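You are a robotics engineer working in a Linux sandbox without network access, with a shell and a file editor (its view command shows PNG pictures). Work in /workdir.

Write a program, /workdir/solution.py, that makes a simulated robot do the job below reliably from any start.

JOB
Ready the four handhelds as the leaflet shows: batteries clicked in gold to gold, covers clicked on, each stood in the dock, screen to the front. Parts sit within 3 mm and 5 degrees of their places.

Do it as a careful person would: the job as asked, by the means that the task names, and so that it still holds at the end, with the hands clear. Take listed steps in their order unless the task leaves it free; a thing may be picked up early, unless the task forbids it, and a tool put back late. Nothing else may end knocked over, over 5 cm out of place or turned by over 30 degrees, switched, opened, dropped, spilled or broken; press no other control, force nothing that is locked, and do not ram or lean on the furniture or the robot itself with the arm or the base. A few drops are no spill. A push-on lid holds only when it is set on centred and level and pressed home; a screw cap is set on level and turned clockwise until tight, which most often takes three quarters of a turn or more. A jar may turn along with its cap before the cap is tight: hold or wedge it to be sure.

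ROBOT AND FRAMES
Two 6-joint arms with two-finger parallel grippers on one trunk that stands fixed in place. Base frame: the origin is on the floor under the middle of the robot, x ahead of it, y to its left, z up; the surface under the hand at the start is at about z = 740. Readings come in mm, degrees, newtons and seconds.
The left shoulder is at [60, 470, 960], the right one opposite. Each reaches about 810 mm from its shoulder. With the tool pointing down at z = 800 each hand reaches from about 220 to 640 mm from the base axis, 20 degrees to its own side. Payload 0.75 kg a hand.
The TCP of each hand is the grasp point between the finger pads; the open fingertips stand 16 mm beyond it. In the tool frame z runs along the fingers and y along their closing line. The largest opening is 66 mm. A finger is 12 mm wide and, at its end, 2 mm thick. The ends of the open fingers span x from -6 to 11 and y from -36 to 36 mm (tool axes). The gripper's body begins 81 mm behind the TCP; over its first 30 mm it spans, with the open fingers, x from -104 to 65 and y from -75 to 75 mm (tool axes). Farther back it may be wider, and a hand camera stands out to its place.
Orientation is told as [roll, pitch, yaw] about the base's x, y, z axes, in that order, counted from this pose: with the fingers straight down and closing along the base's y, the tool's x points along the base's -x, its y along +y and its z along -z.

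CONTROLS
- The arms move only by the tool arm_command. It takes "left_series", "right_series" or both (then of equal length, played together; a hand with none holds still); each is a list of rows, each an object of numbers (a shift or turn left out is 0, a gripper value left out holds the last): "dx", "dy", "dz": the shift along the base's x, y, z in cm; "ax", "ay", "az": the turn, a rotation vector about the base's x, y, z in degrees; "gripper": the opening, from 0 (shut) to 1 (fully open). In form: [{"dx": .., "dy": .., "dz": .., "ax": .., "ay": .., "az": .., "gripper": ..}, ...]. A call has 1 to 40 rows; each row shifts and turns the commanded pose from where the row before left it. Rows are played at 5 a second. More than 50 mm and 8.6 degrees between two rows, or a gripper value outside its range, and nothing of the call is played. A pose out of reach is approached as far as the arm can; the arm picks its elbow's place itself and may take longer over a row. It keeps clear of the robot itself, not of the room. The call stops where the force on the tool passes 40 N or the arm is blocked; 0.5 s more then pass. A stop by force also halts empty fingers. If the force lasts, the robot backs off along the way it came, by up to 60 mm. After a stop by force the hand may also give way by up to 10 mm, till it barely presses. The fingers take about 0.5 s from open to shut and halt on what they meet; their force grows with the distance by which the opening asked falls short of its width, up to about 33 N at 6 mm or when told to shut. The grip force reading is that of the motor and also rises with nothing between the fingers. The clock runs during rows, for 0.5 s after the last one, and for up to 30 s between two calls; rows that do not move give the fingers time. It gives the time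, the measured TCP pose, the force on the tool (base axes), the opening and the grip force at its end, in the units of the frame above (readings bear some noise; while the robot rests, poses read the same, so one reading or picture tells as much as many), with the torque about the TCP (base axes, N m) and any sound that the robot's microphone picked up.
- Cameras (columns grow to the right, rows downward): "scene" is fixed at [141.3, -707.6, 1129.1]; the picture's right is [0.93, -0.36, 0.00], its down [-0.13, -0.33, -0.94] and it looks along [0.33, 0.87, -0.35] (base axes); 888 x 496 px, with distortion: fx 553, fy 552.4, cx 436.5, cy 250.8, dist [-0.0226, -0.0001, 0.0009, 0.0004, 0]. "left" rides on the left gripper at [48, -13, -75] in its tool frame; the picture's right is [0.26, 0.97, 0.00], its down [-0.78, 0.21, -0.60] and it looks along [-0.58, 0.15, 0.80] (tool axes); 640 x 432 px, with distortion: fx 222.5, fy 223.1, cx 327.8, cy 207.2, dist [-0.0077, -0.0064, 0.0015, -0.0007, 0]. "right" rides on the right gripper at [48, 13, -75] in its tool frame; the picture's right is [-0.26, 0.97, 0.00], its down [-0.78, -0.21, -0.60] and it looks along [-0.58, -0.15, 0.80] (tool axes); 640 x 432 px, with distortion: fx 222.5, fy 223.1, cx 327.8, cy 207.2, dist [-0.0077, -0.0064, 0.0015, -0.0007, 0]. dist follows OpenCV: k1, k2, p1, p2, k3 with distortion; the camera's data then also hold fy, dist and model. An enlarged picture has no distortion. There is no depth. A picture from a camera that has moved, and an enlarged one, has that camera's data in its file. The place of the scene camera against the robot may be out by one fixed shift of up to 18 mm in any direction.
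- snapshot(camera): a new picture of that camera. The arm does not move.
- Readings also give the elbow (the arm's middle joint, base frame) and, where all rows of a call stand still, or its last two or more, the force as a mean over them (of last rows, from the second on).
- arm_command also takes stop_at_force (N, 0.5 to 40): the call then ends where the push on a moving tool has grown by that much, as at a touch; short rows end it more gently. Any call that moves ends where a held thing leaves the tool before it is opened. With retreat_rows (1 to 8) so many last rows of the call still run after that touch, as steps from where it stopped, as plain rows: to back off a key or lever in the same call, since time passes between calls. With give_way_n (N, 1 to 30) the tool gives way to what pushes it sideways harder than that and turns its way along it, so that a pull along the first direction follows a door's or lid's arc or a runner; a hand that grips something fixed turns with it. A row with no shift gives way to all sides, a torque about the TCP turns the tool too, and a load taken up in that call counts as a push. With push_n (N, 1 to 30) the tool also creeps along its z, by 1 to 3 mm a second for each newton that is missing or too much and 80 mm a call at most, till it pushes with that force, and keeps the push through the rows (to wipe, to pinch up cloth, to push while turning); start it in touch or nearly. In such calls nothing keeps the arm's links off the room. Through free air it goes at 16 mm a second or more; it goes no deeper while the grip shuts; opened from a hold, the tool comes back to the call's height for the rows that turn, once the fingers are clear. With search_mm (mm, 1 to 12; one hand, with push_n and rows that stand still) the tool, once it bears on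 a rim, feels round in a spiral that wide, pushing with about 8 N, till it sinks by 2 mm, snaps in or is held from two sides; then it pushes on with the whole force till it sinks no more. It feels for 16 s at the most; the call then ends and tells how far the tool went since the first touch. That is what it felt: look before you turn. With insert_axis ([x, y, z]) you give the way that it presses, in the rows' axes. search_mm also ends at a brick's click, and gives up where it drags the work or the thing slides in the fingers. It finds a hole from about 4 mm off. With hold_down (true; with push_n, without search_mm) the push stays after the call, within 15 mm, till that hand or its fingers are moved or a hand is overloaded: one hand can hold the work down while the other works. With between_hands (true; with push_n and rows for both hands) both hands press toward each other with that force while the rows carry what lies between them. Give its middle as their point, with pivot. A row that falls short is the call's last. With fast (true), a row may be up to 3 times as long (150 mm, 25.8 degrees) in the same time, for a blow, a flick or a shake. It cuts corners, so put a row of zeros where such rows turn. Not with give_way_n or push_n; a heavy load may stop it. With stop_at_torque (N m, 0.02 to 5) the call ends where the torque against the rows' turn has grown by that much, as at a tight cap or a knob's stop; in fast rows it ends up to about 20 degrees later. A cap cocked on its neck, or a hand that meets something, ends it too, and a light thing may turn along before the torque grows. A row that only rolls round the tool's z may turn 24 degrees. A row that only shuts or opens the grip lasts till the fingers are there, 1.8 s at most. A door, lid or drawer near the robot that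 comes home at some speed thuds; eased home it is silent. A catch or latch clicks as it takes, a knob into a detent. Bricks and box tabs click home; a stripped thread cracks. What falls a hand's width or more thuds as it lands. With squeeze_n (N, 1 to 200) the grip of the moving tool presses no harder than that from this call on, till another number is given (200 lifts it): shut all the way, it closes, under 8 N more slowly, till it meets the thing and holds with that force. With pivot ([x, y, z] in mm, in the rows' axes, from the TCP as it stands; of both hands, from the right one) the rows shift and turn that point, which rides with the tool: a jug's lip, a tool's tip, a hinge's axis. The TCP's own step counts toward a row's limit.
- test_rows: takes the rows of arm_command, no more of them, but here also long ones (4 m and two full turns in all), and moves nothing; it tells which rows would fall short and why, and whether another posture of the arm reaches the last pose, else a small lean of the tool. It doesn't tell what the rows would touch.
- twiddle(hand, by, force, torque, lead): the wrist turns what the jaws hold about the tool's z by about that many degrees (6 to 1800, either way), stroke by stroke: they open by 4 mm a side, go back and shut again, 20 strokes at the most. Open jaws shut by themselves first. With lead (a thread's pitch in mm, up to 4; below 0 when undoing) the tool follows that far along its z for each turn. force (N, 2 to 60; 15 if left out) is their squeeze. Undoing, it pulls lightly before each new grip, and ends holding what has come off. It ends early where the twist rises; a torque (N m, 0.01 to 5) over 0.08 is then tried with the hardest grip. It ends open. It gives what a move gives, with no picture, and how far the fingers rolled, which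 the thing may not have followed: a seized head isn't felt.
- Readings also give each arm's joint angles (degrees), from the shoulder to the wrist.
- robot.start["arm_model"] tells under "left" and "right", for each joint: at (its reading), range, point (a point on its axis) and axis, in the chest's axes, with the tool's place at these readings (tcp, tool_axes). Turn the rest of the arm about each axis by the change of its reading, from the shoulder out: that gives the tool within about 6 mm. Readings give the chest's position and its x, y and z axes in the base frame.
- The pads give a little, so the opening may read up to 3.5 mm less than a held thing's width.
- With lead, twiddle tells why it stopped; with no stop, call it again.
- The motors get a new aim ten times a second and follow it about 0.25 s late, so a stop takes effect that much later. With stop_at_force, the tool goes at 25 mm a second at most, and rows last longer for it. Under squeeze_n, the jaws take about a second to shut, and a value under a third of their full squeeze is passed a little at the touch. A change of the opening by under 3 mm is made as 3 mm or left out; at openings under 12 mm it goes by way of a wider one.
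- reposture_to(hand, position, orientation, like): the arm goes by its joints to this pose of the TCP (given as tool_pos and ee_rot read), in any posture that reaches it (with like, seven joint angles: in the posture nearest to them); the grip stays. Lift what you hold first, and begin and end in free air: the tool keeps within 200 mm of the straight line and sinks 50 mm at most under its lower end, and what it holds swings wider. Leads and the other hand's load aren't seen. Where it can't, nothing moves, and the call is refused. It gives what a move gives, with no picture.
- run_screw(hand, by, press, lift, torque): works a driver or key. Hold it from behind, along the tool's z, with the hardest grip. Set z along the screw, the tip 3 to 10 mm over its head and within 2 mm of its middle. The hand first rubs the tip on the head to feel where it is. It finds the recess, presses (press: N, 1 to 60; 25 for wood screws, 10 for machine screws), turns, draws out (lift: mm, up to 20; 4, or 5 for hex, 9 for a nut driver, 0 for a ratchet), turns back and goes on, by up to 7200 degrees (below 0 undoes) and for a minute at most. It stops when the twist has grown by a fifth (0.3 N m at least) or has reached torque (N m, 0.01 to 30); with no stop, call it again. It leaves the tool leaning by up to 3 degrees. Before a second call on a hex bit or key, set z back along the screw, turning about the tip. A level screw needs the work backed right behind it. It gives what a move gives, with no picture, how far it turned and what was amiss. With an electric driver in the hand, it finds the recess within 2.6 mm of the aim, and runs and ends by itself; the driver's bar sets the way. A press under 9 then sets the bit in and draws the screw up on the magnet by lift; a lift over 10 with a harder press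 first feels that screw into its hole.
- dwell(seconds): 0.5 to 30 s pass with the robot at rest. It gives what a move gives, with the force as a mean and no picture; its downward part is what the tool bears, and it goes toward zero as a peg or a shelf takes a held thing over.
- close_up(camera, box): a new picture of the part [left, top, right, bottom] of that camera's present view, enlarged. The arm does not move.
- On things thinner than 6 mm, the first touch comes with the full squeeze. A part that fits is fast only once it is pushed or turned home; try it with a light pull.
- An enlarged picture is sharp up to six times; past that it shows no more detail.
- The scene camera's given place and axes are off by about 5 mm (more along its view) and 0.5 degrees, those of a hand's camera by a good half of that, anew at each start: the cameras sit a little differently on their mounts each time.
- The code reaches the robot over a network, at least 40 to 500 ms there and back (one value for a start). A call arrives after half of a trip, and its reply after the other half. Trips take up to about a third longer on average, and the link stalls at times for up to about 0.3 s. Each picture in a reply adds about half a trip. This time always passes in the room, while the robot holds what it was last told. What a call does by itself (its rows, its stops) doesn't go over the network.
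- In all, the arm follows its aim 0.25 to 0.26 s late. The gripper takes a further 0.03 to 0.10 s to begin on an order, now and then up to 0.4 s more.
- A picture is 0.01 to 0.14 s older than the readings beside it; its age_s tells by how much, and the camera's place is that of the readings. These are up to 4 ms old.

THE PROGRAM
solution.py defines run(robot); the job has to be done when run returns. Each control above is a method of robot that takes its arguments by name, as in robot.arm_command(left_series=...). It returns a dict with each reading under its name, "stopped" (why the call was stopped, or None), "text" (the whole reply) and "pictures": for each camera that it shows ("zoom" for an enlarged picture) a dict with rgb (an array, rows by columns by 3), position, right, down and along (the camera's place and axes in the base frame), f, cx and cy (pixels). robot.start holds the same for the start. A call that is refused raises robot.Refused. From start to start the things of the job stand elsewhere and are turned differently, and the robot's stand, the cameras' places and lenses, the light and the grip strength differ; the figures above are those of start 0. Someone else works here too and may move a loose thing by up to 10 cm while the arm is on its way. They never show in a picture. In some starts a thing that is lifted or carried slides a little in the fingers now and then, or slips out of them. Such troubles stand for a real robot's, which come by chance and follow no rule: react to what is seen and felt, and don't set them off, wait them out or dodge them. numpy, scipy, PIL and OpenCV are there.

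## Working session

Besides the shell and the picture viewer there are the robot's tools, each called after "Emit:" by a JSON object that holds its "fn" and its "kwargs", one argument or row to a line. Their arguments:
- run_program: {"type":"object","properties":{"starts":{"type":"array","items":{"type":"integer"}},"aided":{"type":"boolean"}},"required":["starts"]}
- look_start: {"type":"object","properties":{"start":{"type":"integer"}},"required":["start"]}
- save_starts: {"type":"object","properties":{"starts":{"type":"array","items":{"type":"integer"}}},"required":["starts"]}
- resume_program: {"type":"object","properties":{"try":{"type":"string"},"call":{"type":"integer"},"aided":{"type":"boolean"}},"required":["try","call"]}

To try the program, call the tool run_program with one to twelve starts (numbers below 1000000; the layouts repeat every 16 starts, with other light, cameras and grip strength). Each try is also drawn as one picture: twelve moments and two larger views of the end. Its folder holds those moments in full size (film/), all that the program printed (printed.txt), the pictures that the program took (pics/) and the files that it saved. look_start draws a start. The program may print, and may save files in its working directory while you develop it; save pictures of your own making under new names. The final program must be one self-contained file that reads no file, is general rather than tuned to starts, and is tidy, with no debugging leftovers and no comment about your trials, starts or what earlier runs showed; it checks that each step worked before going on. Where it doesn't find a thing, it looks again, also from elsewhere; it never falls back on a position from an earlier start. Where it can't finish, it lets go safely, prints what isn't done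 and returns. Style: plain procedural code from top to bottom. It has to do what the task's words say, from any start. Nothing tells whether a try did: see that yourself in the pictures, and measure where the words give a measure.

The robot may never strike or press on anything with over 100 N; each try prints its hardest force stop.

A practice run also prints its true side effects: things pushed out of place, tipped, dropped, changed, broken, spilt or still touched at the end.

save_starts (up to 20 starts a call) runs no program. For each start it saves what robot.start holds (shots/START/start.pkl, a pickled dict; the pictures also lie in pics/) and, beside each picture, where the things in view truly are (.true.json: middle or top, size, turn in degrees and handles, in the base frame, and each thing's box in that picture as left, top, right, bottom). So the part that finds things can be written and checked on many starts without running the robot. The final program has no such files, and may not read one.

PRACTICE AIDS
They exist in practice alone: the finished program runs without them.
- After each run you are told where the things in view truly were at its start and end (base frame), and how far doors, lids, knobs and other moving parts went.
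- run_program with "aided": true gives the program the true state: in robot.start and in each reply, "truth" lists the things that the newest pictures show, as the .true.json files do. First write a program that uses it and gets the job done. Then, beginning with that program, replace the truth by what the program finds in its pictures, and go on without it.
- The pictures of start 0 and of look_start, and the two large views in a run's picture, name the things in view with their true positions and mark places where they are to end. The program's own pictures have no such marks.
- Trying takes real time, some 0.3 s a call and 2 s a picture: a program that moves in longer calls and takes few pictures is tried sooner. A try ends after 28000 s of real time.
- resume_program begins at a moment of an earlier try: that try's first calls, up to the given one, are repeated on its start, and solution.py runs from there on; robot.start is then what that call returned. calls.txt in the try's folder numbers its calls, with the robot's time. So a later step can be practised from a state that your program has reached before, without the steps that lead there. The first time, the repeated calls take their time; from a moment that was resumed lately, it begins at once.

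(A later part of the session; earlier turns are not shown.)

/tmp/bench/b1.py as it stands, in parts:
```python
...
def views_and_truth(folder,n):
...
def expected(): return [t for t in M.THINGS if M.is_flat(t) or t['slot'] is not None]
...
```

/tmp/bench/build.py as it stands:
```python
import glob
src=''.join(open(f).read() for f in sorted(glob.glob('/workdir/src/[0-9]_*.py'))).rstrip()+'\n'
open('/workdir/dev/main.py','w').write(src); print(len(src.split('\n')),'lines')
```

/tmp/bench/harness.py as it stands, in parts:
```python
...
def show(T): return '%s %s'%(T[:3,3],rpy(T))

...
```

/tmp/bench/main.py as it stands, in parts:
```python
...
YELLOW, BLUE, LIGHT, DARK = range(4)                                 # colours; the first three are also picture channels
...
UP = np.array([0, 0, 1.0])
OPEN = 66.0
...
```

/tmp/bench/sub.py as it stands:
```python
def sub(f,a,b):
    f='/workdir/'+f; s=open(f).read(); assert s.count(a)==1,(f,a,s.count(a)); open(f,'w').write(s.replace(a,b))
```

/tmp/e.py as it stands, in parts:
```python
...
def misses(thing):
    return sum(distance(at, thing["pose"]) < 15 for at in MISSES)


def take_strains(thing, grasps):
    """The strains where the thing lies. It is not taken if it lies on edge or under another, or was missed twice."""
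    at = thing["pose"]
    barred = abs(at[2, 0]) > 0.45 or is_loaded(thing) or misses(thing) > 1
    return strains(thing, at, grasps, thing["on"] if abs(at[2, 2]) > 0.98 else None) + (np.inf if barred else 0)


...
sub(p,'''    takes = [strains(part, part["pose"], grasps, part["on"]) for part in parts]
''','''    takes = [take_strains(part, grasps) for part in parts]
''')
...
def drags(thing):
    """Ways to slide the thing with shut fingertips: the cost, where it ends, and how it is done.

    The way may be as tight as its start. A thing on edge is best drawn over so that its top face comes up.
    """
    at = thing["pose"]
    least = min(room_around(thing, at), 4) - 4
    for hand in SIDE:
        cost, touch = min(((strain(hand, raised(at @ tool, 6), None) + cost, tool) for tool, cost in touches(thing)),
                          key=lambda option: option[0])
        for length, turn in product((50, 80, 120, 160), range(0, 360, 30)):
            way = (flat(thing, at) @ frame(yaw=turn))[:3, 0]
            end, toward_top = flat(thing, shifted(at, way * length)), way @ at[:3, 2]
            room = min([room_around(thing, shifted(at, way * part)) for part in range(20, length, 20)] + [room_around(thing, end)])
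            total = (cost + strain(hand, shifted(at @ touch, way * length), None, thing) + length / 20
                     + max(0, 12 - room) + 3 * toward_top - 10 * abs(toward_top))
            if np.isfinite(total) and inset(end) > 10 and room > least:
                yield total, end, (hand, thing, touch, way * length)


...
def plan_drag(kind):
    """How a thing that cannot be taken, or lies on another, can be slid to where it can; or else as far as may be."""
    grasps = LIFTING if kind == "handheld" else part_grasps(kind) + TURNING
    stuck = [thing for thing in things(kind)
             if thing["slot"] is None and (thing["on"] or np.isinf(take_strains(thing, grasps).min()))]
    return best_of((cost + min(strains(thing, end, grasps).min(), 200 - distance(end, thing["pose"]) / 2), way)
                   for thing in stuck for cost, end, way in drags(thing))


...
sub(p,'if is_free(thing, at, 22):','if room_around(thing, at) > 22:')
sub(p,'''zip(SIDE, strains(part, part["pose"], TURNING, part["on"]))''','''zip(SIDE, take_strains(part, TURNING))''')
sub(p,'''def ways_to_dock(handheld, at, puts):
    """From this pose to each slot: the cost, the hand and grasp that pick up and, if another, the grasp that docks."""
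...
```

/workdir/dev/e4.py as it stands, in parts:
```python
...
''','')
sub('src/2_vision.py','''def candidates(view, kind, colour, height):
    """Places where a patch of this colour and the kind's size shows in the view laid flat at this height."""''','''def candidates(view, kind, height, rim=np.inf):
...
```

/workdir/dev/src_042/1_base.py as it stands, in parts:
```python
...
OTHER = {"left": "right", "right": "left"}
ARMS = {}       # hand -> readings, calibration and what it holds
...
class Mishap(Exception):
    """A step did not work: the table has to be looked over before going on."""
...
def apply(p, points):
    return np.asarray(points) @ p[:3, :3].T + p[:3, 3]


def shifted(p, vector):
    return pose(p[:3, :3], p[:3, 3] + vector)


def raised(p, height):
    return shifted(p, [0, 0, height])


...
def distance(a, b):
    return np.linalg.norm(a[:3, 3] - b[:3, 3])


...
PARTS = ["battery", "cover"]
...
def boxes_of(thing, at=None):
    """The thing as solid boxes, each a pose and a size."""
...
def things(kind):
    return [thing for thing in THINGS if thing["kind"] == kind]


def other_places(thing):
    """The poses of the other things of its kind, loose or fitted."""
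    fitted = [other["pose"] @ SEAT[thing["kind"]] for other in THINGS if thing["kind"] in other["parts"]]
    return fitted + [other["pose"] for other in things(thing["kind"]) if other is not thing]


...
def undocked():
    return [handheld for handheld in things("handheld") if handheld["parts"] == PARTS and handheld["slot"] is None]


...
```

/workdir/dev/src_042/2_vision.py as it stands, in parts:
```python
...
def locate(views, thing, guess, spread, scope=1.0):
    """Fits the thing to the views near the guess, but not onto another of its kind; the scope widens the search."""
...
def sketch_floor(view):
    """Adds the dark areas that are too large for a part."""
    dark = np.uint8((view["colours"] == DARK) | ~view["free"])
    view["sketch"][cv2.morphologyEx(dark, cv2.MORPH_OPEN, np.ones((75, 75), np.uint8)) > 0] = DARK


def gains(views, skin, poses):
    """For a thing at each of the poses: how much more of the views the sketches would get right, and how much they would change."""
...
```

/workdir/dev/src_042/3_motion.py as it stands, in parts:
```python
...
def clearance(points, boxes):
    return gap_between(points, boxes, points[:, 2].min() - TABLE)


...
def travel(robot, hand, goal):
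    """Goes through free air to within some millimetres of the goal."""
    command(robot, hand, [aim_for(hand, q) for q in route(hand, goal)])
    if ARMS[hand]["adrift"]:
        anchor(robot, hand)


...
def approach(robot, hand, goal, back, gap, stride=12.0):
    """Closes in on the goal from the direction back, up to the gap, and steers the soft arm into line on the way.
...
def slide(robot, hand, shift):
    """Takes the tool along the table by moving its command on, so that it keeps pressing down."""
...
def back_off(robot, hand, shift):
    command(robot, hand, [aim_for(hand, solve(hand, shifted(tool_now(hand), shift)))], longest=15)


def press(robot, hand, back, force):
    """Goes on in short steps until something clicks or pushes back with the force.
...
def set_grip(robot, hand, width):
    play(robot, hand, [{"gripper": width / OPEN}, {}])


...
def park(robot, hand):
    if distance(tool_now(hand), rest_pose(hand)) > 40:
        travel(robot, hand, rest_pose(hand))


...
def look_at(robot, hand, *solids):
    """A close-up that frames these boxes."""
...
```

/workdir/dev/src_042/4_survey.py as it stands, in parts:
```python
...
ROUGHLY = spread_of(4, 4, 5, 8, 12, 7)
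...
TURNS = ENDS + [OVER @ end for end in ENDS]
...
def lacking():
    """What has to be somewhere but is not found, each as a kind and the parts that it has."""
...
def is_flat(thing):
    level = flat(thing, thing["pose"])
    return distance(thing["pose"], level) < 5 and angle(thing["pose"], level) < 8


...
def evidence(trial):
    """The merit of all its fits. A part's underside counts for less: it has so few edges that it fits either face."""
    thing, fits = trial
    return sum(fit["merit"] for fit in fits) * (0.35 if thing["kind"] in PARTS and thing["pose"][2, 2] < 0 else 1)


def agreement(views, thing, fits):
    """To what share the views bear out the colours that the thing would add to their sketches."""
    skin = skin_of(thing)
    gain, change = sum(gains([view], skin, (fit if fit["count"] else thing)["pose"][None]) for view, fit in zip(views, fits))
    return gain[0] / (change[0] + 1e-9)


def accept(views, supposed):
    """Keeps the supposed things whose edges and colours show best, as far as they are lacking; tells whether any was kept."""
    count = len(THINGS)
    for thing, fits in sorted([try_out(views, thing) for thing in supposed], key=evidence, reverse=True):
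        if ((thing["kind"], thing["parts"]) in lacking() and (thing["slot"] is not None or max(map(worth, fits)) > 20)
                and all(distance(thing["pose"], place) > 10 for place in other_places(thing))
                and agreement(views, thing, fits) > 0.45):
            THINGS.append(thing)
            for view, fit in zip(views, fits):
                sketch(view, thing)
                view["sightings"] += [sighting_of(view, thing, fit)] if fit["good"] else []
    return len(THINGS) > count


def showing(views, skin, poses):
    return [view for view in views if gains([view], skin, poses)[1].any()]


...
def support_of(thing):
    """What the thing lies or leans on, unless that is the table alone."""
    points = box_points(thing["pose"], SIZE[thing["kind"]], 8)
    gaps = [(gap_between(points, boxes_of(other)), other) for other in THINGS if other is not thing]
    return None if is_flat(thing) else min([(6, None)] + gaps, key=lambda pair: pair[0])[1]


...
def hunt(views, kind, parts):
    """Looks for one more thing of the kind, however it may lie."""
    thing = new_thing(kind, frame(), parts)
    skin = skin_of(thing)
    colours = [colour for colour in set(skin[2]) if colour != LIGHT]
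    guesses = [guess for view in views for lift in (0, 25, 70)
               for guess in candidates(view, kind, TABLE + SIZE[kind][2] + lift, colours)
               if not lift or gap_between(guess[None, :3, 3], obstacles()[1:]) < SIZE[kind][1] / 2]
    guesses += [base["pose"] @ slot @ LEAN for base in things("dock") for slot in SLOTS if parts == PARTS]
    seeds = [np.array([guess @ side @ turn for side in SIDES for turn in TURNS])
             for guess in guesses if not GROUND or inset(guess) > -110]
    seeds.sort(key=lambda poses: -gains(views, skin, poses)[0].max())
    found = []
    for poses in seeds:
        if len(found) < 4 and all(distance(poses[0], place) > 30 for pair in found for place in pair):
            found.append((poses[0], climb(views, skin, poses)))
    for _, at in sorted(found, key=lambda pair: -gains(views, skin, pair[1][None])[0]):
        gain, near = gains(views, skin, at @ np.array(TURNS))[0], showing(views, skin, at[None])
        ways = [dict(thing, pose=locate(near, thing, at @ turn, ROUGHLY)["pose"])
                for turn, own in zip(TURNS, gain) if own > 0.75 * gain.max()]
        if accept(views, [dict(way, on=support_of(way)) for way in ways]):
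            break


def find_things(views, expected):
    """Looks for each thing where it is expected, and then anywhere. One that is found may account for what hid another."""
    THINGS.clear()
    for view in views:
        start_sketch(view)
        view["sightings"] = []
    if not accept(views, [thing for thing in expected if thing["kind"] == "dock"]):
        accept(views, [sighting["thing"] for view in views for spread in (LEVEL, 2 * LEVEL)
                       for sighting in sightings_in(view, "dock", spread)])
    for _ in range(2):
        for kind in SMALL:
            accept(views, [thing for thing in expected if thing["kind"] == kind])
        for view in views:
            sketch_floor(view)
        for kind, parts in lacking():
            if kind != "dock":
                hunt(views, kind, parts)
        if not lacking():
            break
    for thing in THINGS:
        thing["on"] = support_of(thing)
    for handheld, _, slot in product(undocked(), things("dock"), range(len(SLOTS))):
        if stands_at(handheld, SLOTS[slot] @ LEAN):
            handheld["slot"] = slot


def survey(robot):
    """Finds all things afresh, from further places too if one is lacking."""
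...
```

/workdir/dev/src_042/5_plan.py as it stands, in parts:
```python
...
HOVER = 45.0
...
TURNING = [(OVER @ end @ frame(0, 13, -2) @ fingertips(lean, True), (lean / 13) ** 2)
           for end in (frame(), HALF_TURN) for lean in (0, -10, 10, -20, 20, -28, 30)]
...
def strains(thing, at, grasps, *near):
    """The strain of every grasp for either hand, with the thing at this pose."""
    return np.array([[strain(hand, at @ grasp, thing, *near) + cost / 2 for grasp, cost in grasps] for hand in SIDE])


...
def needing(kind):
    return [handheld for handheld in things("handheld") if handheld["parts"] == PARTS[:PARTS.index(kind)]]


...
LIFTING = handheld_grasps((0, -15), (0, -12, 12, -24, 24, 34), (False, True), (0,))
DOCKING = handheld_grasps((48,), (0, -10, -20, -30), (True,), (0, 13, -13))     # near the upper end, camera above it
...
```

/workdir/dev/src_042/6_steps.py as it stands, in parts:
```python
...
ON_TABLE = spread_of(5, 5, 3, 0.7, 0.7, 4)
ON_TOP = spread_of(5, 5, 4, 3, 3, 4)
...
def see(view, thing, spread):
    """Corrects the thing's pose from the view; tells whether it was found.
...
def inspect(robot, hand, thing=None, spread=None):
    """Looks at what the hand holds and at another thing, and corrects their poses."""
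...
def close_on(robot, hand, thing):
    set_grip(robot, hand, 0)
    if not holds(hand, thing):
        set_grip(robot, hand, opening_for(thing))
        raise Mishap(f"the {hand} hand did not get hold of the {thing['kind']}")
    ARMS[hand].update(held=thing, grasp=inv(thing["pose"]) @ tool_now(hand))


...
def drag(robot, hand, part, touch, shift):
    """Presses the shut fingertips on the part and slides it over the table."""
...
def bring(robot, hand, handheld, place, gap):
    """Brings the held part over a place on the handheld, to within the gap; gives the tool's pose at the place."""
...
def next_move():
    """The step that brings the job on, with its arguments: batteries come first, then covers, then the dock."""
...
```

```bash
cat /tmp/o1.txt /tmp/o2.txt
```

```text
041_start203 78 14 12s []
041_start203 154 14 20s []
041_start203 230 14 21s []
041_start203 401 14 17s []
041_start203 475 14 14s []
041_start203 550 14 16s []
041_start203 661 14 12s []
041_start203 857 14 17s []
    ok cover0 on=handheld [ 327.3 -129.1  766. ] [ -1.1  -1.3 140.9] d[ 1.3 -1.1 -0. ] tilt 2/0 true [326.0, -128.0, 766.0] yaw 141/-38.0
041_start203 1331 14 22s []
    WRONG cover0 on=None [ 196.1 -401.3  784. ] [  69.4   75.7 -110. ] d[-129.9 -273.3   18. ] tilt 85/0 true [326.0, -128.0, 766.0] yaw -179/-38.0
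041_start198 73 14 12s []
041_start198 148 14 11s []
041_start198 250 14 11s []
041_start198 474 14 10s []
    WRONG battery0 on=handheld [326.9  13.8 752.5] [179.7 -14.5  90.9] d[-5.1  0.8 -3.5] tilt 165/143 true [332.0, 13.0, 756.0] yaw -89/-89.0
041_start198 548 14 20s []
    ok battery0 on=handheld [327.5  12.4 756.2] [-179.9  -34.1   91.2] d[-4.5 -0.6  0.2] tilt 146/143 true [332.0, 13.0, 756.0] yaw -89/-89.0
041_start198 621 14 20s []
    ok battery0 on=handheld [328.2  12.4 756.1] [-179.5  -33.7   91. ] d[-3.8 -0.6  0.1] tilt 146/143 true [332.0, 13.0, 756.0] yaw -89/-89.0
041_start198 797 14 24s []
    ok battery0 on=handheld [327.8  12.2 756.2] [-179.6  -34.5   91.1] d[-4.2 -0.8  0.2] tilt 145/143 true [332.0, 13.0, 756.0] yaw -89/-89.0
041_start198 871 14 23s []
    ok battery0 on=handheld [328.3  12.3 755.8] [-179.5  -34.4   90.9] d[-3.7 -0.7 -0.2] tilt 146/143 true [332.0, 13.0, 756.0] yaw -89/-89.0
041_start198 945 14 22s []
    ok battery0 on=handheld [329.1  12.2 755.6] [-179.2  -34.6   90.5] d[-2.9 -0.8 -0.4] tilt 145/143 true [332.0, 13.0, 756.0] yaw -89/-89.0
```

```bash
cd /workdir && python3 - <<'EOF'
s=open('/tmp/e.py').read()
i=s.index("sub(p,'''def ways_to_dock")
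s=s[:i]
s=s.replace('''def take_strains(thing, grasps):
    """The strains where the thing lies. It is not taken if it lies on edge or under another, or was missed twice."""
    at = thing["pose"]
''','''def take_strains(thing, at, grasps):
    """The strains of picking the thing up. It is not taken if it lies on edge or under another, or was missed twice."""
''').replace('take_strains(part, grasps)','take_strains(part, part["pose"], grasps)').replace('take_strains(thing, grasps).min()','take_strains(thing, thing["pose"], grasps).min()').replace('take_strains(part, TURNING)','take_strains(part, part["pose"], TURNING)')
s=s.replace('least = min(room_around(thing, at), 4) - 4','least = np.clip(room_around(thing, at), -4, 4) - 4')
s+='''
sub(p,"""strains(handheld, at, DOCKING, handheld["on"]), strains(handheld, at, LIFTING, handheld["on"]), []""","""take_strains(handheld, at, DOCKING), take_strains(handheld, at, LIFTING), []""")
sub(p,"""strains(handheld, handheld["pose"], LIFTING, handheld["on"])""","""take_strains(handheld, handheld["pose"], LIFTING)""")
sub(p,"""    takes = [take""","""    if not parts or not needy:
        return None
    takes = [take""")
sub(p,"""    taken = [handheld["slot"] for""","""    if not undocked() or not things("dock"):
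        return None
    taken = [handheld["slot"] for""")
sub(p,"""    return [handheld for handheld in things("handheld") if handheld["parts"] == PARTS[:PARTS.index(kind)]]""",
"""    return [handheld for handheld in things("handheld") if handheld["parts"] == PARTS[:PARTS.index(kind)] and is_flat(handheld)]""")
sub(g,"""for kind in PARTS if things(kind) and needing(kind)
""","""for kind in PARTS
""")
sub(g,"""    if undocked() and things("dock"):
        plans.append((move_handheld, plan_handheld, []))
    for step, plan, subject in plans:
""","""    for step, plan, subject in plans + [(move_handheld, plan_handheld, []), (drag, plan_drag, ["handheld"])]:
""")
sub(g,"""    travel(robot, hand, raised(thing["pose"] @ grasp, HOVER))
    for spread""","""    travel(robot, hand, raised(thing["pose"] @ grasp, HOVER))
    MISSES.append(thing["pose"])
    for spread""")
sub(g,"""    close_on(robot, hand, thing)
    thing.update(on=None""","""    close_on(robot, hand, thing)
    MISSES.pop()
    thing.update(on=None""")
s=open('/workdir/'+g).read(); i=s.index('def drag('); j=s.index('def bring(')
s=s[:i]+\'\'\'def drag(robot, hand, thing, touch, shift):
    """Presses the shut fingertips on the thing and slides it. One that lay askew may come to lie anyhow."""
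    lay_flat = is_flat(thing)
    park(robot, OTHER[hand])
    set_grip(robot, hand, OPEN)
    travel(robot, hand, raised(thing["pose"] @ touch, HOVER))
    if not see(look_at(robot, hand, boxes_of(thing)[0]), thing, ON_TABLE if lay_flat else ON_TOP) and misses(thing) < 2:
        MISSES.append(thing["pose"])
        raise Mishap(f"the {thing['kind']} is not where it was")
    ARMS[hand]["clicked"] = False
    set_grip(robot, hand, 0)
    approach(robot, hand, thing["pose"] @ touch, UP, 2)
    press(robot, hand, UP, 7)
    slide(robot, hand, shift)
    thing["pose"] = shifted(thing["pose"], shift)
    back_off(robot, hand, UP * HOVER)
    set_grip(robot, hand, OPEN)
    if lay_flat:
        inspect(robot, hand, thing, ON_TABLE * 2)
    else:
        survey(robot)


\'\'\'+s[j:]
open('/workdir/'+g,'w').write(s)
f='src/4_survey.py'
sub(f,"""        if accept(views, [dict(way, on=support_of(way)) for way in ways]):
""","""        ways = [dict(way, on=support_of(way)) for way in ways]
        if accept(views, [way for way in ways if way["on"] or clearance(apply(way["pose"], skin[0]), []) < 6]):
""")
'''
exec(s)
EOF
python3 dev/build.py; cd dev; python3 b2.py 041_start203:1331 2 9 | cut -c1-260; cat /tmp/o1.txt | tail -n +11
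```

```text
1816 lines
  climb 428 [336.  -28.  749.3] -> [338.3 -29.2 747.6] [  1.2  -3.9 -97.9] gain 572 agr 0.81 3.8s
     try battery [338.7 -29.3 747. ] [   0.     0.  -100.1] worth 50 sum 186 agr 0.92
  climb 380 [ 184.  -436.   748.3] -> [ 195.9 -427.2  779.3] [ 99.5 -83.  -95.8] gain 454 agr 0.94 1.7s
  climb 380 [ 328.  -124.   773.3] -> [ 325.6 -130.1  765.6] [  0.4   0.7 145.6] gain 425 agr 0.80 2.3s
  climb 380 [ 184.  -396.   748.3] -> [ 196.7 -401.2  783.8] [ 57.  -74.2 126.4] gain 493 agr 0.85 2.0s
  climb 380 [192.  -32.  748.3] -> [196.8 -19.2 767.9] [ 53.4 -83.4 126.8] gain 271 agr 0.96 2.0s
     try cover [ 196.1 -430.6  771.8] [ 65.2 -79.3 -63.3] worth 26 sum 48 agr 0.97
     try cover [ 196.2 -426.8  771.5] [-71.1  76.7 110.6] worth 28 sum 51 agr 0.97
     try cover [ 196.9 -433.2  770.8] [102.4  75.7 101.7] worth 0 sum 11 agr 0.98
[]
    WRONG cover0 on=None [ 196.2 -426.8  771.5] [-71.1  76.7 110.6] d[-129.8 -298.8    5.5] tilt 86/0 true [326.0, -128.0, 766.0] yaw -179/-38.0
[('battery', [337.0, -27.0, 747.0], 0), ('battery cover', [326.0, -128.0, 766.0], 0), ('battery', [538.0, -134.0, 841.0], 105), ('battery cover', [542.0, -135.0, 840.0], 105), ('battery', [332.0, 80.0, 762.0], 0), ('battery cover', [599.0, 124.0, 840.0], 105),
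    WRONG cover0 on=None [ 196.1 -401.3  784. ] [  69.4   75.7 -110. ] d[-129.9 -273.3   18. ] tilt 85/0 true [326.0, -128.0, 766.0] yaw -179/-38.0
041_start203 1526 14 53s []
    WRONG battery0 on=handheld [ 368.5 -118.1  776.3] [-158.3   -4.4   84.3] d[ 1.5 -2.1 -0.7] tilt 158/21 true [367.0, -116.0, 777.0] yaw -94/-95.0
    ok cover0 on=handheld [ 340.8 -120.6  772.5] [ -5.7  19.1 -37.7] d[ 2.8 -1.6 -0.5] tilt 20/21 true [338.0, -119.0, 773.0] yaw -36/-38.0
041_start203 1655 14 29s []
041_start208 194 14 14s []
    ok battery0 on=None [484.5  82.1 757.6] [25.6 87.1 47.1] d[ 5.5  0.1 -0.4] tilt 87/90 true [479.0, 82.0, 758.0] yaw 22/-160.0
```

View /workdir/dev/v.png

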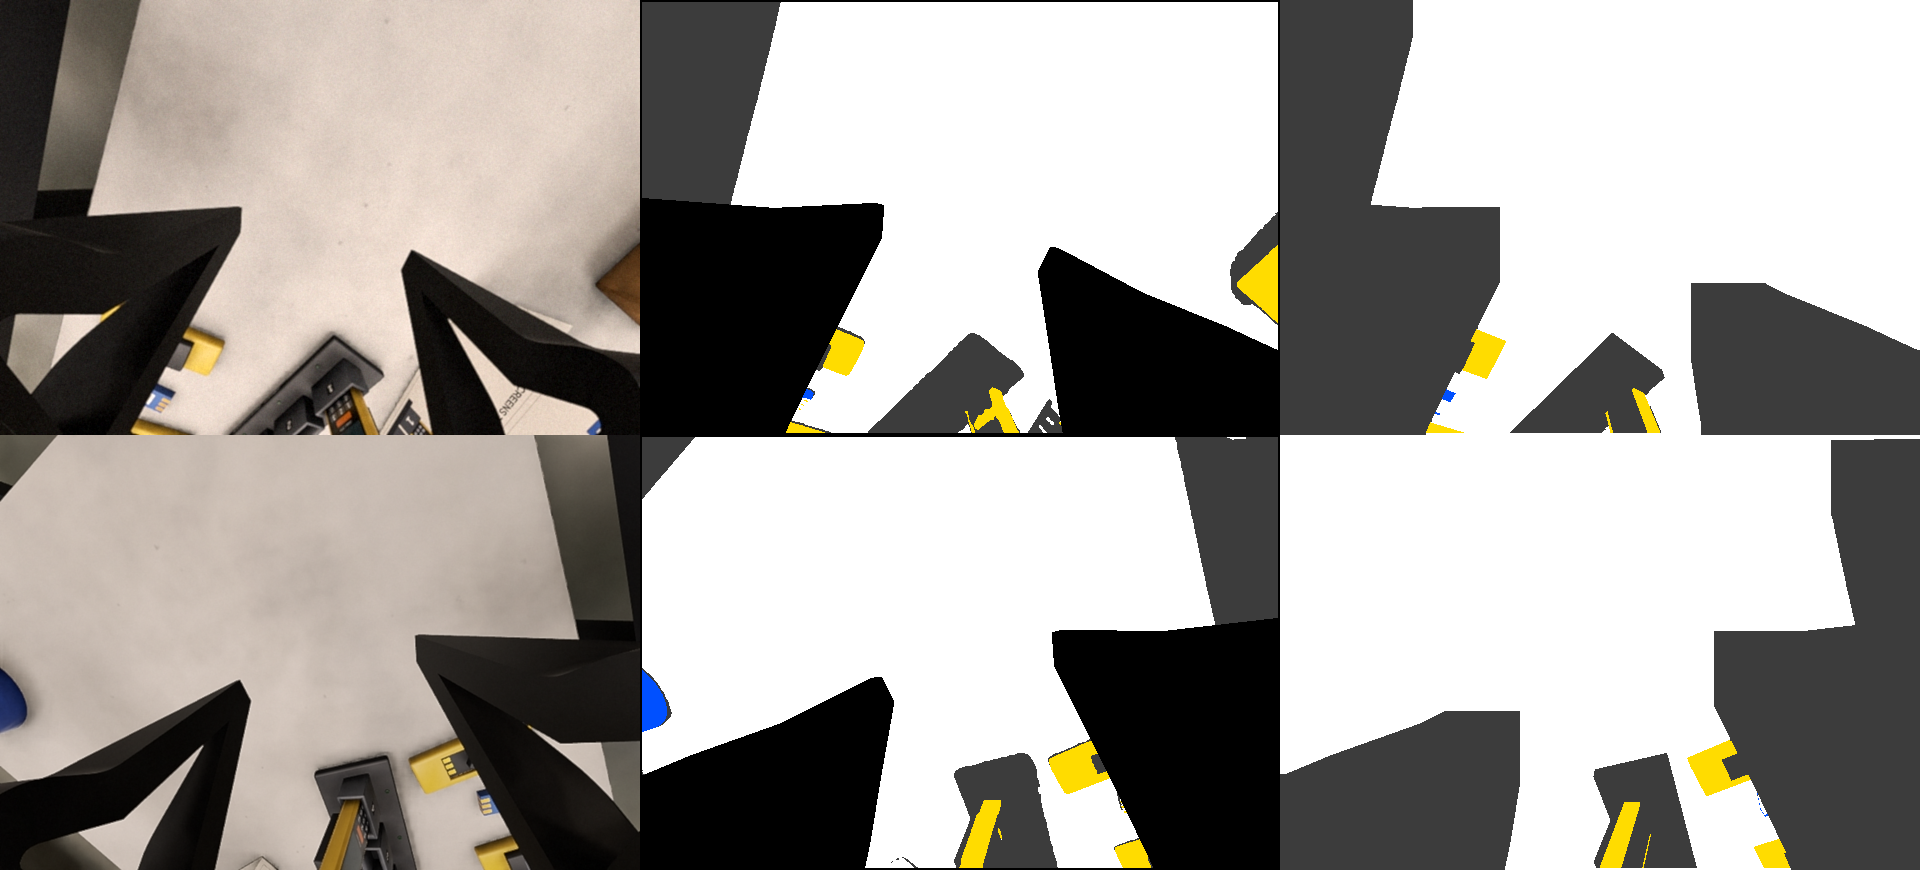

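```bash
cd /workdir && cat > /tmp/e.py <<'EOF'
import sys; sys.path.insert(0,'/workdir/dev')
from sub import sub
f='src/4_survey.py'
sub('src/2_vision.py','''    """Adds the dark areas that are too large for a part."""
    dark = np.uint8((view["colours"] == DARK) | ~view["free"])
    view["sketch"][cv2.morphologyEx(dark, cv2.MORPH_OPEN, np.ones((75, 75), np.uint8)) > 0] = DARK
''','''    """Adds the dark areas that run out of the picture: they lie beyond the table, or show better in another view."""
    dark = np.uint8(view["free"] & (view["colours"] == DARK) & (view["sketch"] != DARK))
    labels = cv2.connectedComponents(cv2.morphologyEx(dark, cv2.MORPH_OPEN, np.ones((5, 5), np.uint8)))[1]
    border = np.r_[labels[3], labels[-4], labels[:, 3], labels[:, -4]]
    view["sketch"][np.isin(labels, border[border > 0])] = DARK
''')
s=open('/workdir/'+f).read(); i=s.index('    for _, at in sorted(found'); j=s.index('def find_things')
s=s[:i]+'''    ways = []
    for _, at in found:
        gain, near = gains(views, skin, at @ np.array(TURNS))[0], showing(views, skin, at[None])
        ways += [dict(thing, pose=locate(near, thing, at @ turn, ROUGHLY)["pose"])
                 for turn, own in zip(TURNS, gain) if own > 0.75 * gain.max()]
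    ways = [dict(way, on=support_of(way)) for way in ways]
    accept(views, [way for way in ways if way["on"] or clearance(apply(way["pose"], skin[0]), []) < 6])


'''+s[j:]
open('/workdir/'+f,'w').write(s)
EOF
python3 /tmp/e.py; python3 dev/build.py; cd dev; python3 b2.py 041_start203:1331 | cut -c1-200;  python3 b2.py 041_start203:1526 6 13 12| cut -c1-200; cat /tmp/o1.txt | tail -n +18;  cat /tmp/o2.txt | tail -n +16
```

```text
1818 lines
  climb 428 [336.  -28.  749.3] -> [338.3 -29.2 747.6] [  1.2  -3.9 -97.9] gain 573 agr 0.82 3.7s
     try battery [338.7 -29.3 747. ] [   0.     0.  -100.1] worth 50 sum 186 agr 0.93
  climb 380 [ 328.  -124.   773.3] -> [ 325.9 -127.7  769.3] [  2.6  -4.2 147.3] gain 394 agr 0.74 2.0s
     try cover [ 327.5 -129.5  765.7] [ -1.2  -1.5 141. ] worth 144 sum 414 agr 0.83
     try cover [ 327.6 -129.5  765.7] [  1.2   1.5 -39. ] worth 144 sum 413 agr 0.77
     try cover [ 328.  -129.7  766.8] [-176.7    1.8  -39. ] worth 24 sum 22 agr 0.83
     try cover [ 328.  -129.7  766.8] [176.7  -1.7 141.1] worth 23 sum 22 agr 0.69
[]
    ok cover0 on=handheld [ 327.5 -129.5  765.7] [ -1.2  -1.5 141. ] d[ 1.5 -1.5 -0.3] tilt 2/0 true [326.0, -128.0, 766.0] yaw 141/-38.0
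[('battery', [337.0, -27.0, 747.0], 0), ('battery cover', [326.0, -128.0, 766.0], 0), ('battery', [538.0, -134.0, 841.0], 105), ('battery cover', [542.0, -135.0, 840.0], 105), ('battery', [332.0, 80.0
  climb 397 [ 352.  -120.   753.3] -> [ 356.4 -117.1  750.7] [  1.3  -0.2 -86.9] gain 428 agr 0.46 4.4s
  climb 397 [ 320.  -100.   753.3] -> [ 348.7 -115.9  753.1] [  2.    1.7 -91.2] gain 336 agr 0.36 3.6s
  climb 397 [632.   20.  823.3] -> [653.8  49.3 820.4] [60.8 72.8 97. ] gain 60 agr 0.30 3.3s
  climb 397 [ 392.  -120.   753.3] -> [ 365.7 -117.9  750.7] [ 1.1 -0.8 88.7] gain 354 agr 0.38 4.6s
     try handheld [ 356.2 -117.3  750. ] [  0.    0.  -90.5] worth 19 sum 208 agr 0.46
     try handheld [ 356.2 -117.3  750. ] [ 0.   0.  89.5] worth 19 sum 151 agr 0.39
     try handheld [ 356.1 -117.3  750. ] [  0.    0.  -90.5] worth 19 sum 208 agr 0.46
     try handheld [ 344.2 -117.3  750. ] [ 0.   0.  89.5] worth 19 sum 83 agr 0.33
     try handheld [649.  48. 816.] [128.9  71.4 168.6] worth 0 sum 35 agr 0.18
     try handheld [ 366.1 -117.4  750. ] [ 0.   0.  89.3] worth 19 sum 117 agr 0.35
     try handheld [ 356.2 -117.3  750. ] [  0.    0.  -90.5] worth 19 sum 207 agr 0.46
  climb 428 [ 380.  -116.   749.3] -> [ 365.8 -120.6  769.5] [-152.2   32.3  100.5] gain 564 agr 0.61 3.6s
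  climb 428 [ 340.  -116.   749.3] -> [ 368.4 -115.3  775.4] [-157.3    8.6   76.4] gain 555 agr 0.53 3.1s
  climb 428 [ 340.  -160.   749.3] -> [ 353.7 -128.9  761. ] [130.6 -22.   18.1] gain 206 agr 0.24 2.9s
     try battery [ 350.1 -125.1  756.2] [124.4 -24.   40.4] worth 0 sum 2 agr 0.06
  climb 380 [ 336.  -120.   748.3] -> [ 338.3 -120.   766.2] [ 18.  -15.8 148.9] gain 380 agr 0.54 2.4s
  climb 380 [ 328.  -160.   748.3] -> [ 335.4 -122.7  765.3] [ 27.  -16.3 140.4] gain 374 agr 0.57 2.4s
     try cover [ 337.  -120.7  766.4] [157.4  21.7 -37. ] worth 0 sum 6 agr 0.46
     try cover [ 338.  -123.5  762.2] [-151.6  -17.9  143.7] worth 0 sum 9 agr 0.48
     try cover [ 337.8 -121.5  764.9] [ 24.6 -20.9 140. ] worth 0 sum 11 agr 0.58
     try cover [ 338.4 -120.6  766.3] [-22.9  21.9 -39.6] worth 0 sum 11 agr 0.45
     try cover [ 337.5 -121.4  765.1] [156.   20.1 -38.8] worth 0 sum 6 agr 0.43
     try cover [ 337.7 -121.1  765.7] [-157.2  -20.9  141.1] worth 0 sum 6 agr 0.47
  climb 397 [ 352.  -120.   753.3] -> [ 356.4 -117.1  750.7] [  1.3  -0.2 -86.9] gain 428 agr 0.46 4.2s
  climb 397 [ 320.  -100.   753.3] -> [ 348.7 -115.9  753.1] [  2.    1.7 -91.2] gain 336 agr 0.36 3.0s
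  climb 397 [632.   20.  823.3] -> [653.8  49.3 820.4] [60.8 72.8 97. ] gain 60 agr 0.30 3.3s
  climb 397 [ 392.  -120.   753.3] -> [ 365.7 -117.9  750.7] [ 1.1 -0.8 88.7] gain 354 agr 0.38 4.1s
     try handheld [ 356.2 -117.3  750. ] [  0.    0.  -90.5] worth 19 sum 208 agr 0.46
     try handheld [ 356.2 -117.3  750. ] [ 0.   0.  89.5] worth 19 sum 151 agr 0.39
     try handheld [ 356.1 -117.3  750. ] [  0.    0.  -90.5] worth 19 sum 208 agr 0.46
     try handheld [ 344.2 -117.3  750. ] [ 0.   0.  89.5] worth 19 sum 83 agr 0.33
     try handheld [649.  48. 816.] [128.9  71.4 168.6] worth 0 sum 35 agr 0.18
     try handheld [ 366.1 -117.4  750. ] [ 0.   0.  89.3] worth 19 sum 117 agr 0.35
     try handheld [ 356.2 -117.3  750. ] [  0.    0.  -90.5] worth 19 sum 207 agr 0.46
  climb 428 [ 380.  -116.   749.3] -> [ 365.8 -120.6  769.5] [-152.2   32.3  100.5] gain 564 agr 0.61 3.7s
  climb 428 [ 340.  -116.   749.3] -> [ 368.4 -115.3  775.4] [-157.3    8.6   76.4] gain 555 agr 0.53 3.0s
  climb 428 [ 340.  -160.   749.3] -> [ 353.7 -128.9  761. ] [130.6 -22.   18.1] gain 206 agr 0.24 3.2s
     try battery [ 350.1 -125.1  756.2] [124.4 -24.   40.4] worth 0 sum 2 agr 0.06
  climb 380 [ 336.  -120.   748.3] -> [ 338.3 -120.   766.2] [ 18.  -15.8 148.9] gain 380 agr 0.54 2.3s
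  climb 380 [ 328.  -160.   748.3] -> [ 335.4 -122.7  765.3] [ 27.  -16.3 140.4] gain 374 agr 0.57 2.6s
     try cover [ 337.  -120.7  766.4] [157.4  21.7 -37. ] worth 0 sum 6 agr 0.46
     try cover [ 338.  -123.5  762.2] [-151.6  -17.9  143.7] worth 0 sum 9 agr 0.48
     try cover [ 337.8 -121.5  764.9] [ 24.6 -20.9 140. ] worth 0 sum 11 agr 0.58
     try cover [ 338.4 -120.6  766.3] [-22.9  21.9 -39.6] worth 0 sum 11 agr 0.45
     try cover [ 337.5 -121.4  765.1] [156.   20.1 -38.8] worth 0 sum 6 agr 0.43
     try cover [ 337.7 -121.1  765.7] [-157.2  -20.9  141.1] worth 0 sum 6 agr 0.47
[('handheld', []), ('battery', []), ('cover', [])]

[('battery', [367.0, -116.0, 777.0], 21), ('battery cover', [338.0, -119.0, 773.0], 21), ('battery', [538.0, -134.0, 841.0], 105), ('battery cover', [542.0, -135.0, 840.0], 105), ('battery', [332.0, 8
041_start195 78 14 12s []
041_start195 155 14 12s []
041_start195 280 14 11s []
041_start195 355 14 11s []
041_start195 430 14 15s []
041_start195 600 14 13s []
    ok battery0 on=handheld [356.3 -49.9 767.8] [-0.9  1.  29.3] d[2.3 0.1 0.8] tilt 1/0 true [354.0, -50.0, 767.0] yaw 29/30.0
041_start195 939 14 19s []
041_start195 1482 14 3s []
041_start193 246 14 11s []
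041_start193 321 14 12s []
041_start193 394 14 15s []
    ok battery0 on=handheld [278.5 -31.1 777.8] [  0.2  -0.3 170.8] d[5.5 0.9 1.8] tilt 0/0 true [273.0, -32.0, 776.0] yaw 171/171.0
041_start193 470 28 15s []
    ok battery0 on=handheld [335.5 -80.7 757.5] [177.1  33.2 -84.7] d[5.5 0.3 1.5] tilt 147/143 true [330.0, -81.0, 756.0] yaw 97/97.0
041_start198 1425 28 39s []
    ok battery0 on=handheld [328.7  12.8 755.2] [179.9 -31.5  91. ] d[-3.3 -0.2 -0.8] tilt 149/143 true [332.0, 13.0, 756.0] yaw -89/-89.0
    WRONG cover0 on=None [193.8 391.7 760.7] [ -9.8 -85.3  10.4] d[-161.2  426.7   -5.3] tilt 85/0 true [355.0, -35.0, 766.0] yaw 1/89.0
    WRONG cover0 on=None [193.7 305.9 760.9] [-80.5  59.   98.3] d[-161.3  340.9   -5.1] tilt 85/0 true [355.0, -35.0, 766.0] yaw 177/89.0
041_start200 78 14 11s []
041_start200 204 14 26s []
041_start200 280 14 32s []
041_start200 649 14 21s []
041_start200 759 14 10s []
041_start200 927 14 11s []
041_start200 1014 14 11s []
041_start200 1233 14 5s []
041_start200 1824 14 4s []
```

View /workdir/dev/v.png

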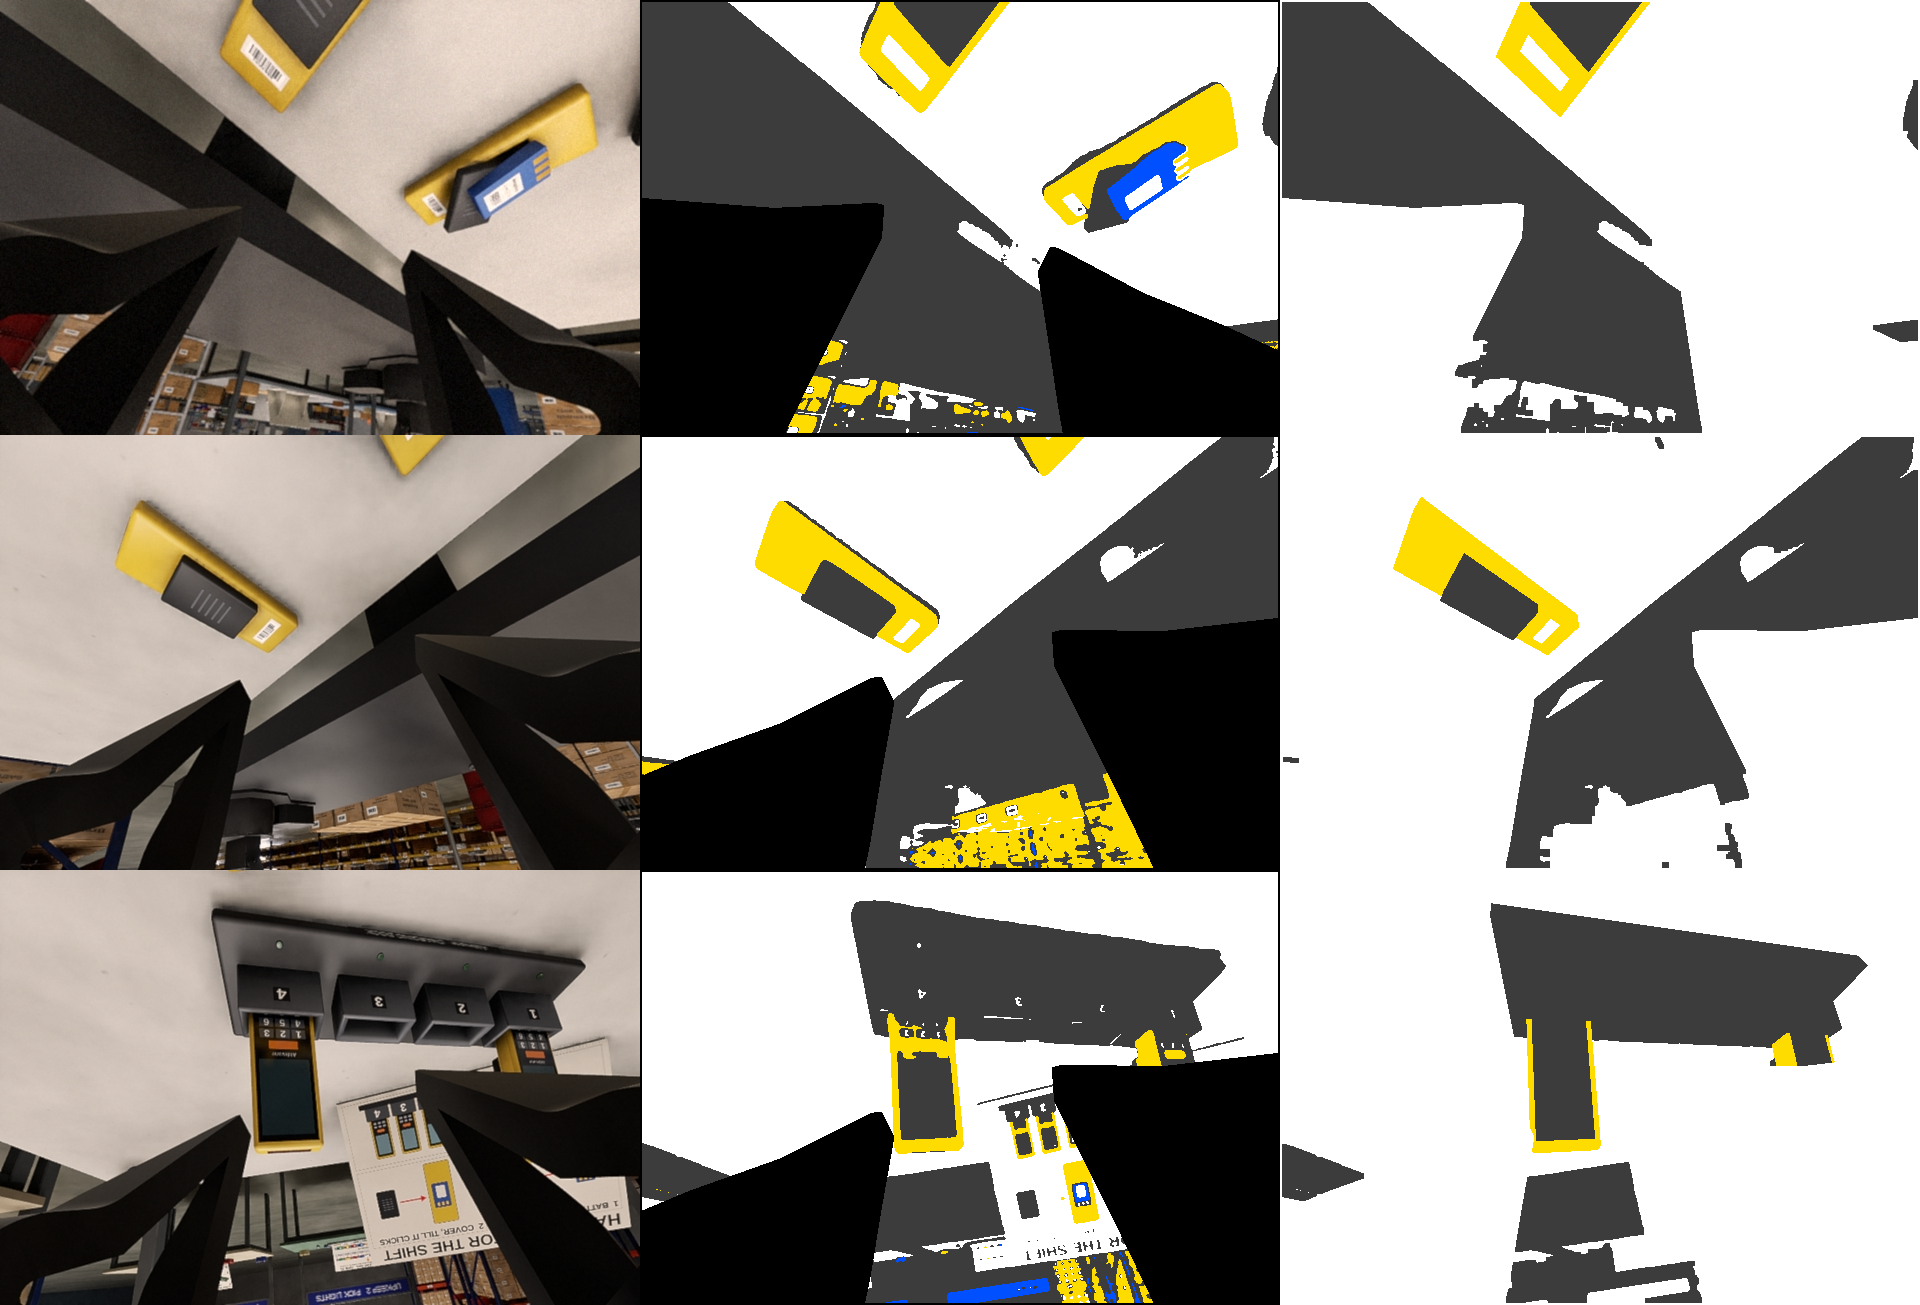

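```bash
cd /workdir && cat > /tmp/e.py <<'EOF'
import sys; sys.path.insert(0,'/workdir/dev')
from sub import sub
f='src/4_survey.py'
sub(f,'''        if ((thing["kind"], thing["parts"]) in lacking() and (thing["slot"] is not None or max(map(worth, fits)) > 20)
                and all(distance(thing["pose"], place) > 10 for place in other_places(thing))
                and agreement(views, thing, fits) > 0.45):
''','''        shows = thing["slot"] is not None or max(map(worth, fits)) > 20 or evidence((thing, fits)) > 150
        apart = all(distance(thing["pose"], place) > 10 for place in other_places(thing))
        if (thing["kind"], thing["parts"]) in lacking() and shows and apart and agreement(views, thing, fits) > 0.4:
''')
EOF
python3 /tmp/e.py; python3 dev/build.py; pkill -f b1.py; cd dev; (python3 b1.py 041_start203:1526 041_start198:1425,1019,474 > /tmp/o1.txt 2>&1 &); cat > b9.py <<'EOF'
"""next move after a later survey: b9.py folder:n"""
from b1 import *
for a in sys.argv[1:]:
    f,n=a.split(':'); V,truth=views_and_truth('/workdir/runs/'+f,int(n)); M.find_things(V[:14],expected()); t0=time.process_time()
    step,args=M.next_move(); print(a,M.lacking(),'%.0fs'%(time.process_time()-t0),step and step.__name__,[x if isinstance(x,(str,int)) or x is None else x['kind']+show(x['pose']) if isinstance(x,dict) else show(x) if np.shape(x)==(4,4) else x for x in args or []],flush=True)
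EOF
python3 b9.py 041_start208:194 041_start193:1147 041_start198:422 041_start200:477 041_start200:1354 041_start203:1331 041_start203:1526; cat /tmp/o1.txt
```

```text
1818 lines
041_start208:194 [] 1s move_part ['left', '[ 0.  -8.1 15.1] [180. -30.  90.]', 'battery[689.6 438.6 747. ] [   0.     0.  -148.3]', 'handheld[375.2  76.  750. ] [  0.    0.  -81.2]', '[ 0.  6. 12.] [0. 0. 0.]']
041_start193:1147 [] 4s drag ['left', 'battery[284.4  86.1 792.8] [ 60.9  89.3 178.2]', '[-32.5  -1.2   2.8] [90.8 62.7 90. ]', array([  55.1, -106.6,    0. ])]
041_start198:422 [] 1s move_part ['left', '[  0.  -16.9  16.1] [180. -10.  90.]', 'battery[252. 327. 747.] [ 0.   0.  13.4]', 'handheld[345.3 -35.9 750. ] [  0.    0.  -90.5]', '[ 0.  6. 12.] [0. 0. 0.]']
041_start200:477 [] 3s drag ['left', 'battery[207.4 374.1 747. ] [ 0.   0.  36.7]', '[ 5.3 -3.9 21.3] [-180.   -20.   143.3]', array([49.7,  5.9,  0. ])]
041_start200:1354 [] 2s drag ['right', 'battery[292.1 -89.2 747. ] [  0.    0.  -86.7]', '[-3.   0.2 21.5] [180.    0.   -3.3]', array([79.9,  4.6,  0. ])]
041_start203:1331 [] 3s drag ['right', 'cover[ 327.5 -129.5  765.7] [ -1.2  -1.5 141. ]', '[ 2.7  1.6 20.7] [ 178.1   -0.4 -141. ]', array([-12.6, -79. ,   0. ])]
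041_start203:1526 [] 3s drag ['right', 'battery[ 368.7 -118.1  776.4] [-20.4   4.1 -96. ]', '[-0.4 -5.3 22.9] [-165.9    4.4   38.3]', array([ 34.4, -72.2,   0. ])]
041_start203 1526 14 34s []
    ok battery0 on=handheld [ 368.7 -118.1  776.4] [-20.4   4.1 -96. ] d[ 1.7 -2.1 -0.6] tilt 21/21 true [367.0, -116.0, 777.0] yaw -95/-95.0
    ok cover0 on=handheld [ 341.1 -120.8  772.6] [  5.8 -19.9 141.2] d[ 3.1 -1.8 -0.4] tilt 21/21 true [338.0, -119.0, 773.0] yaw 143/-38.0
041_start198 1425 28 87s [('cover', []), ('cover', [])]
```

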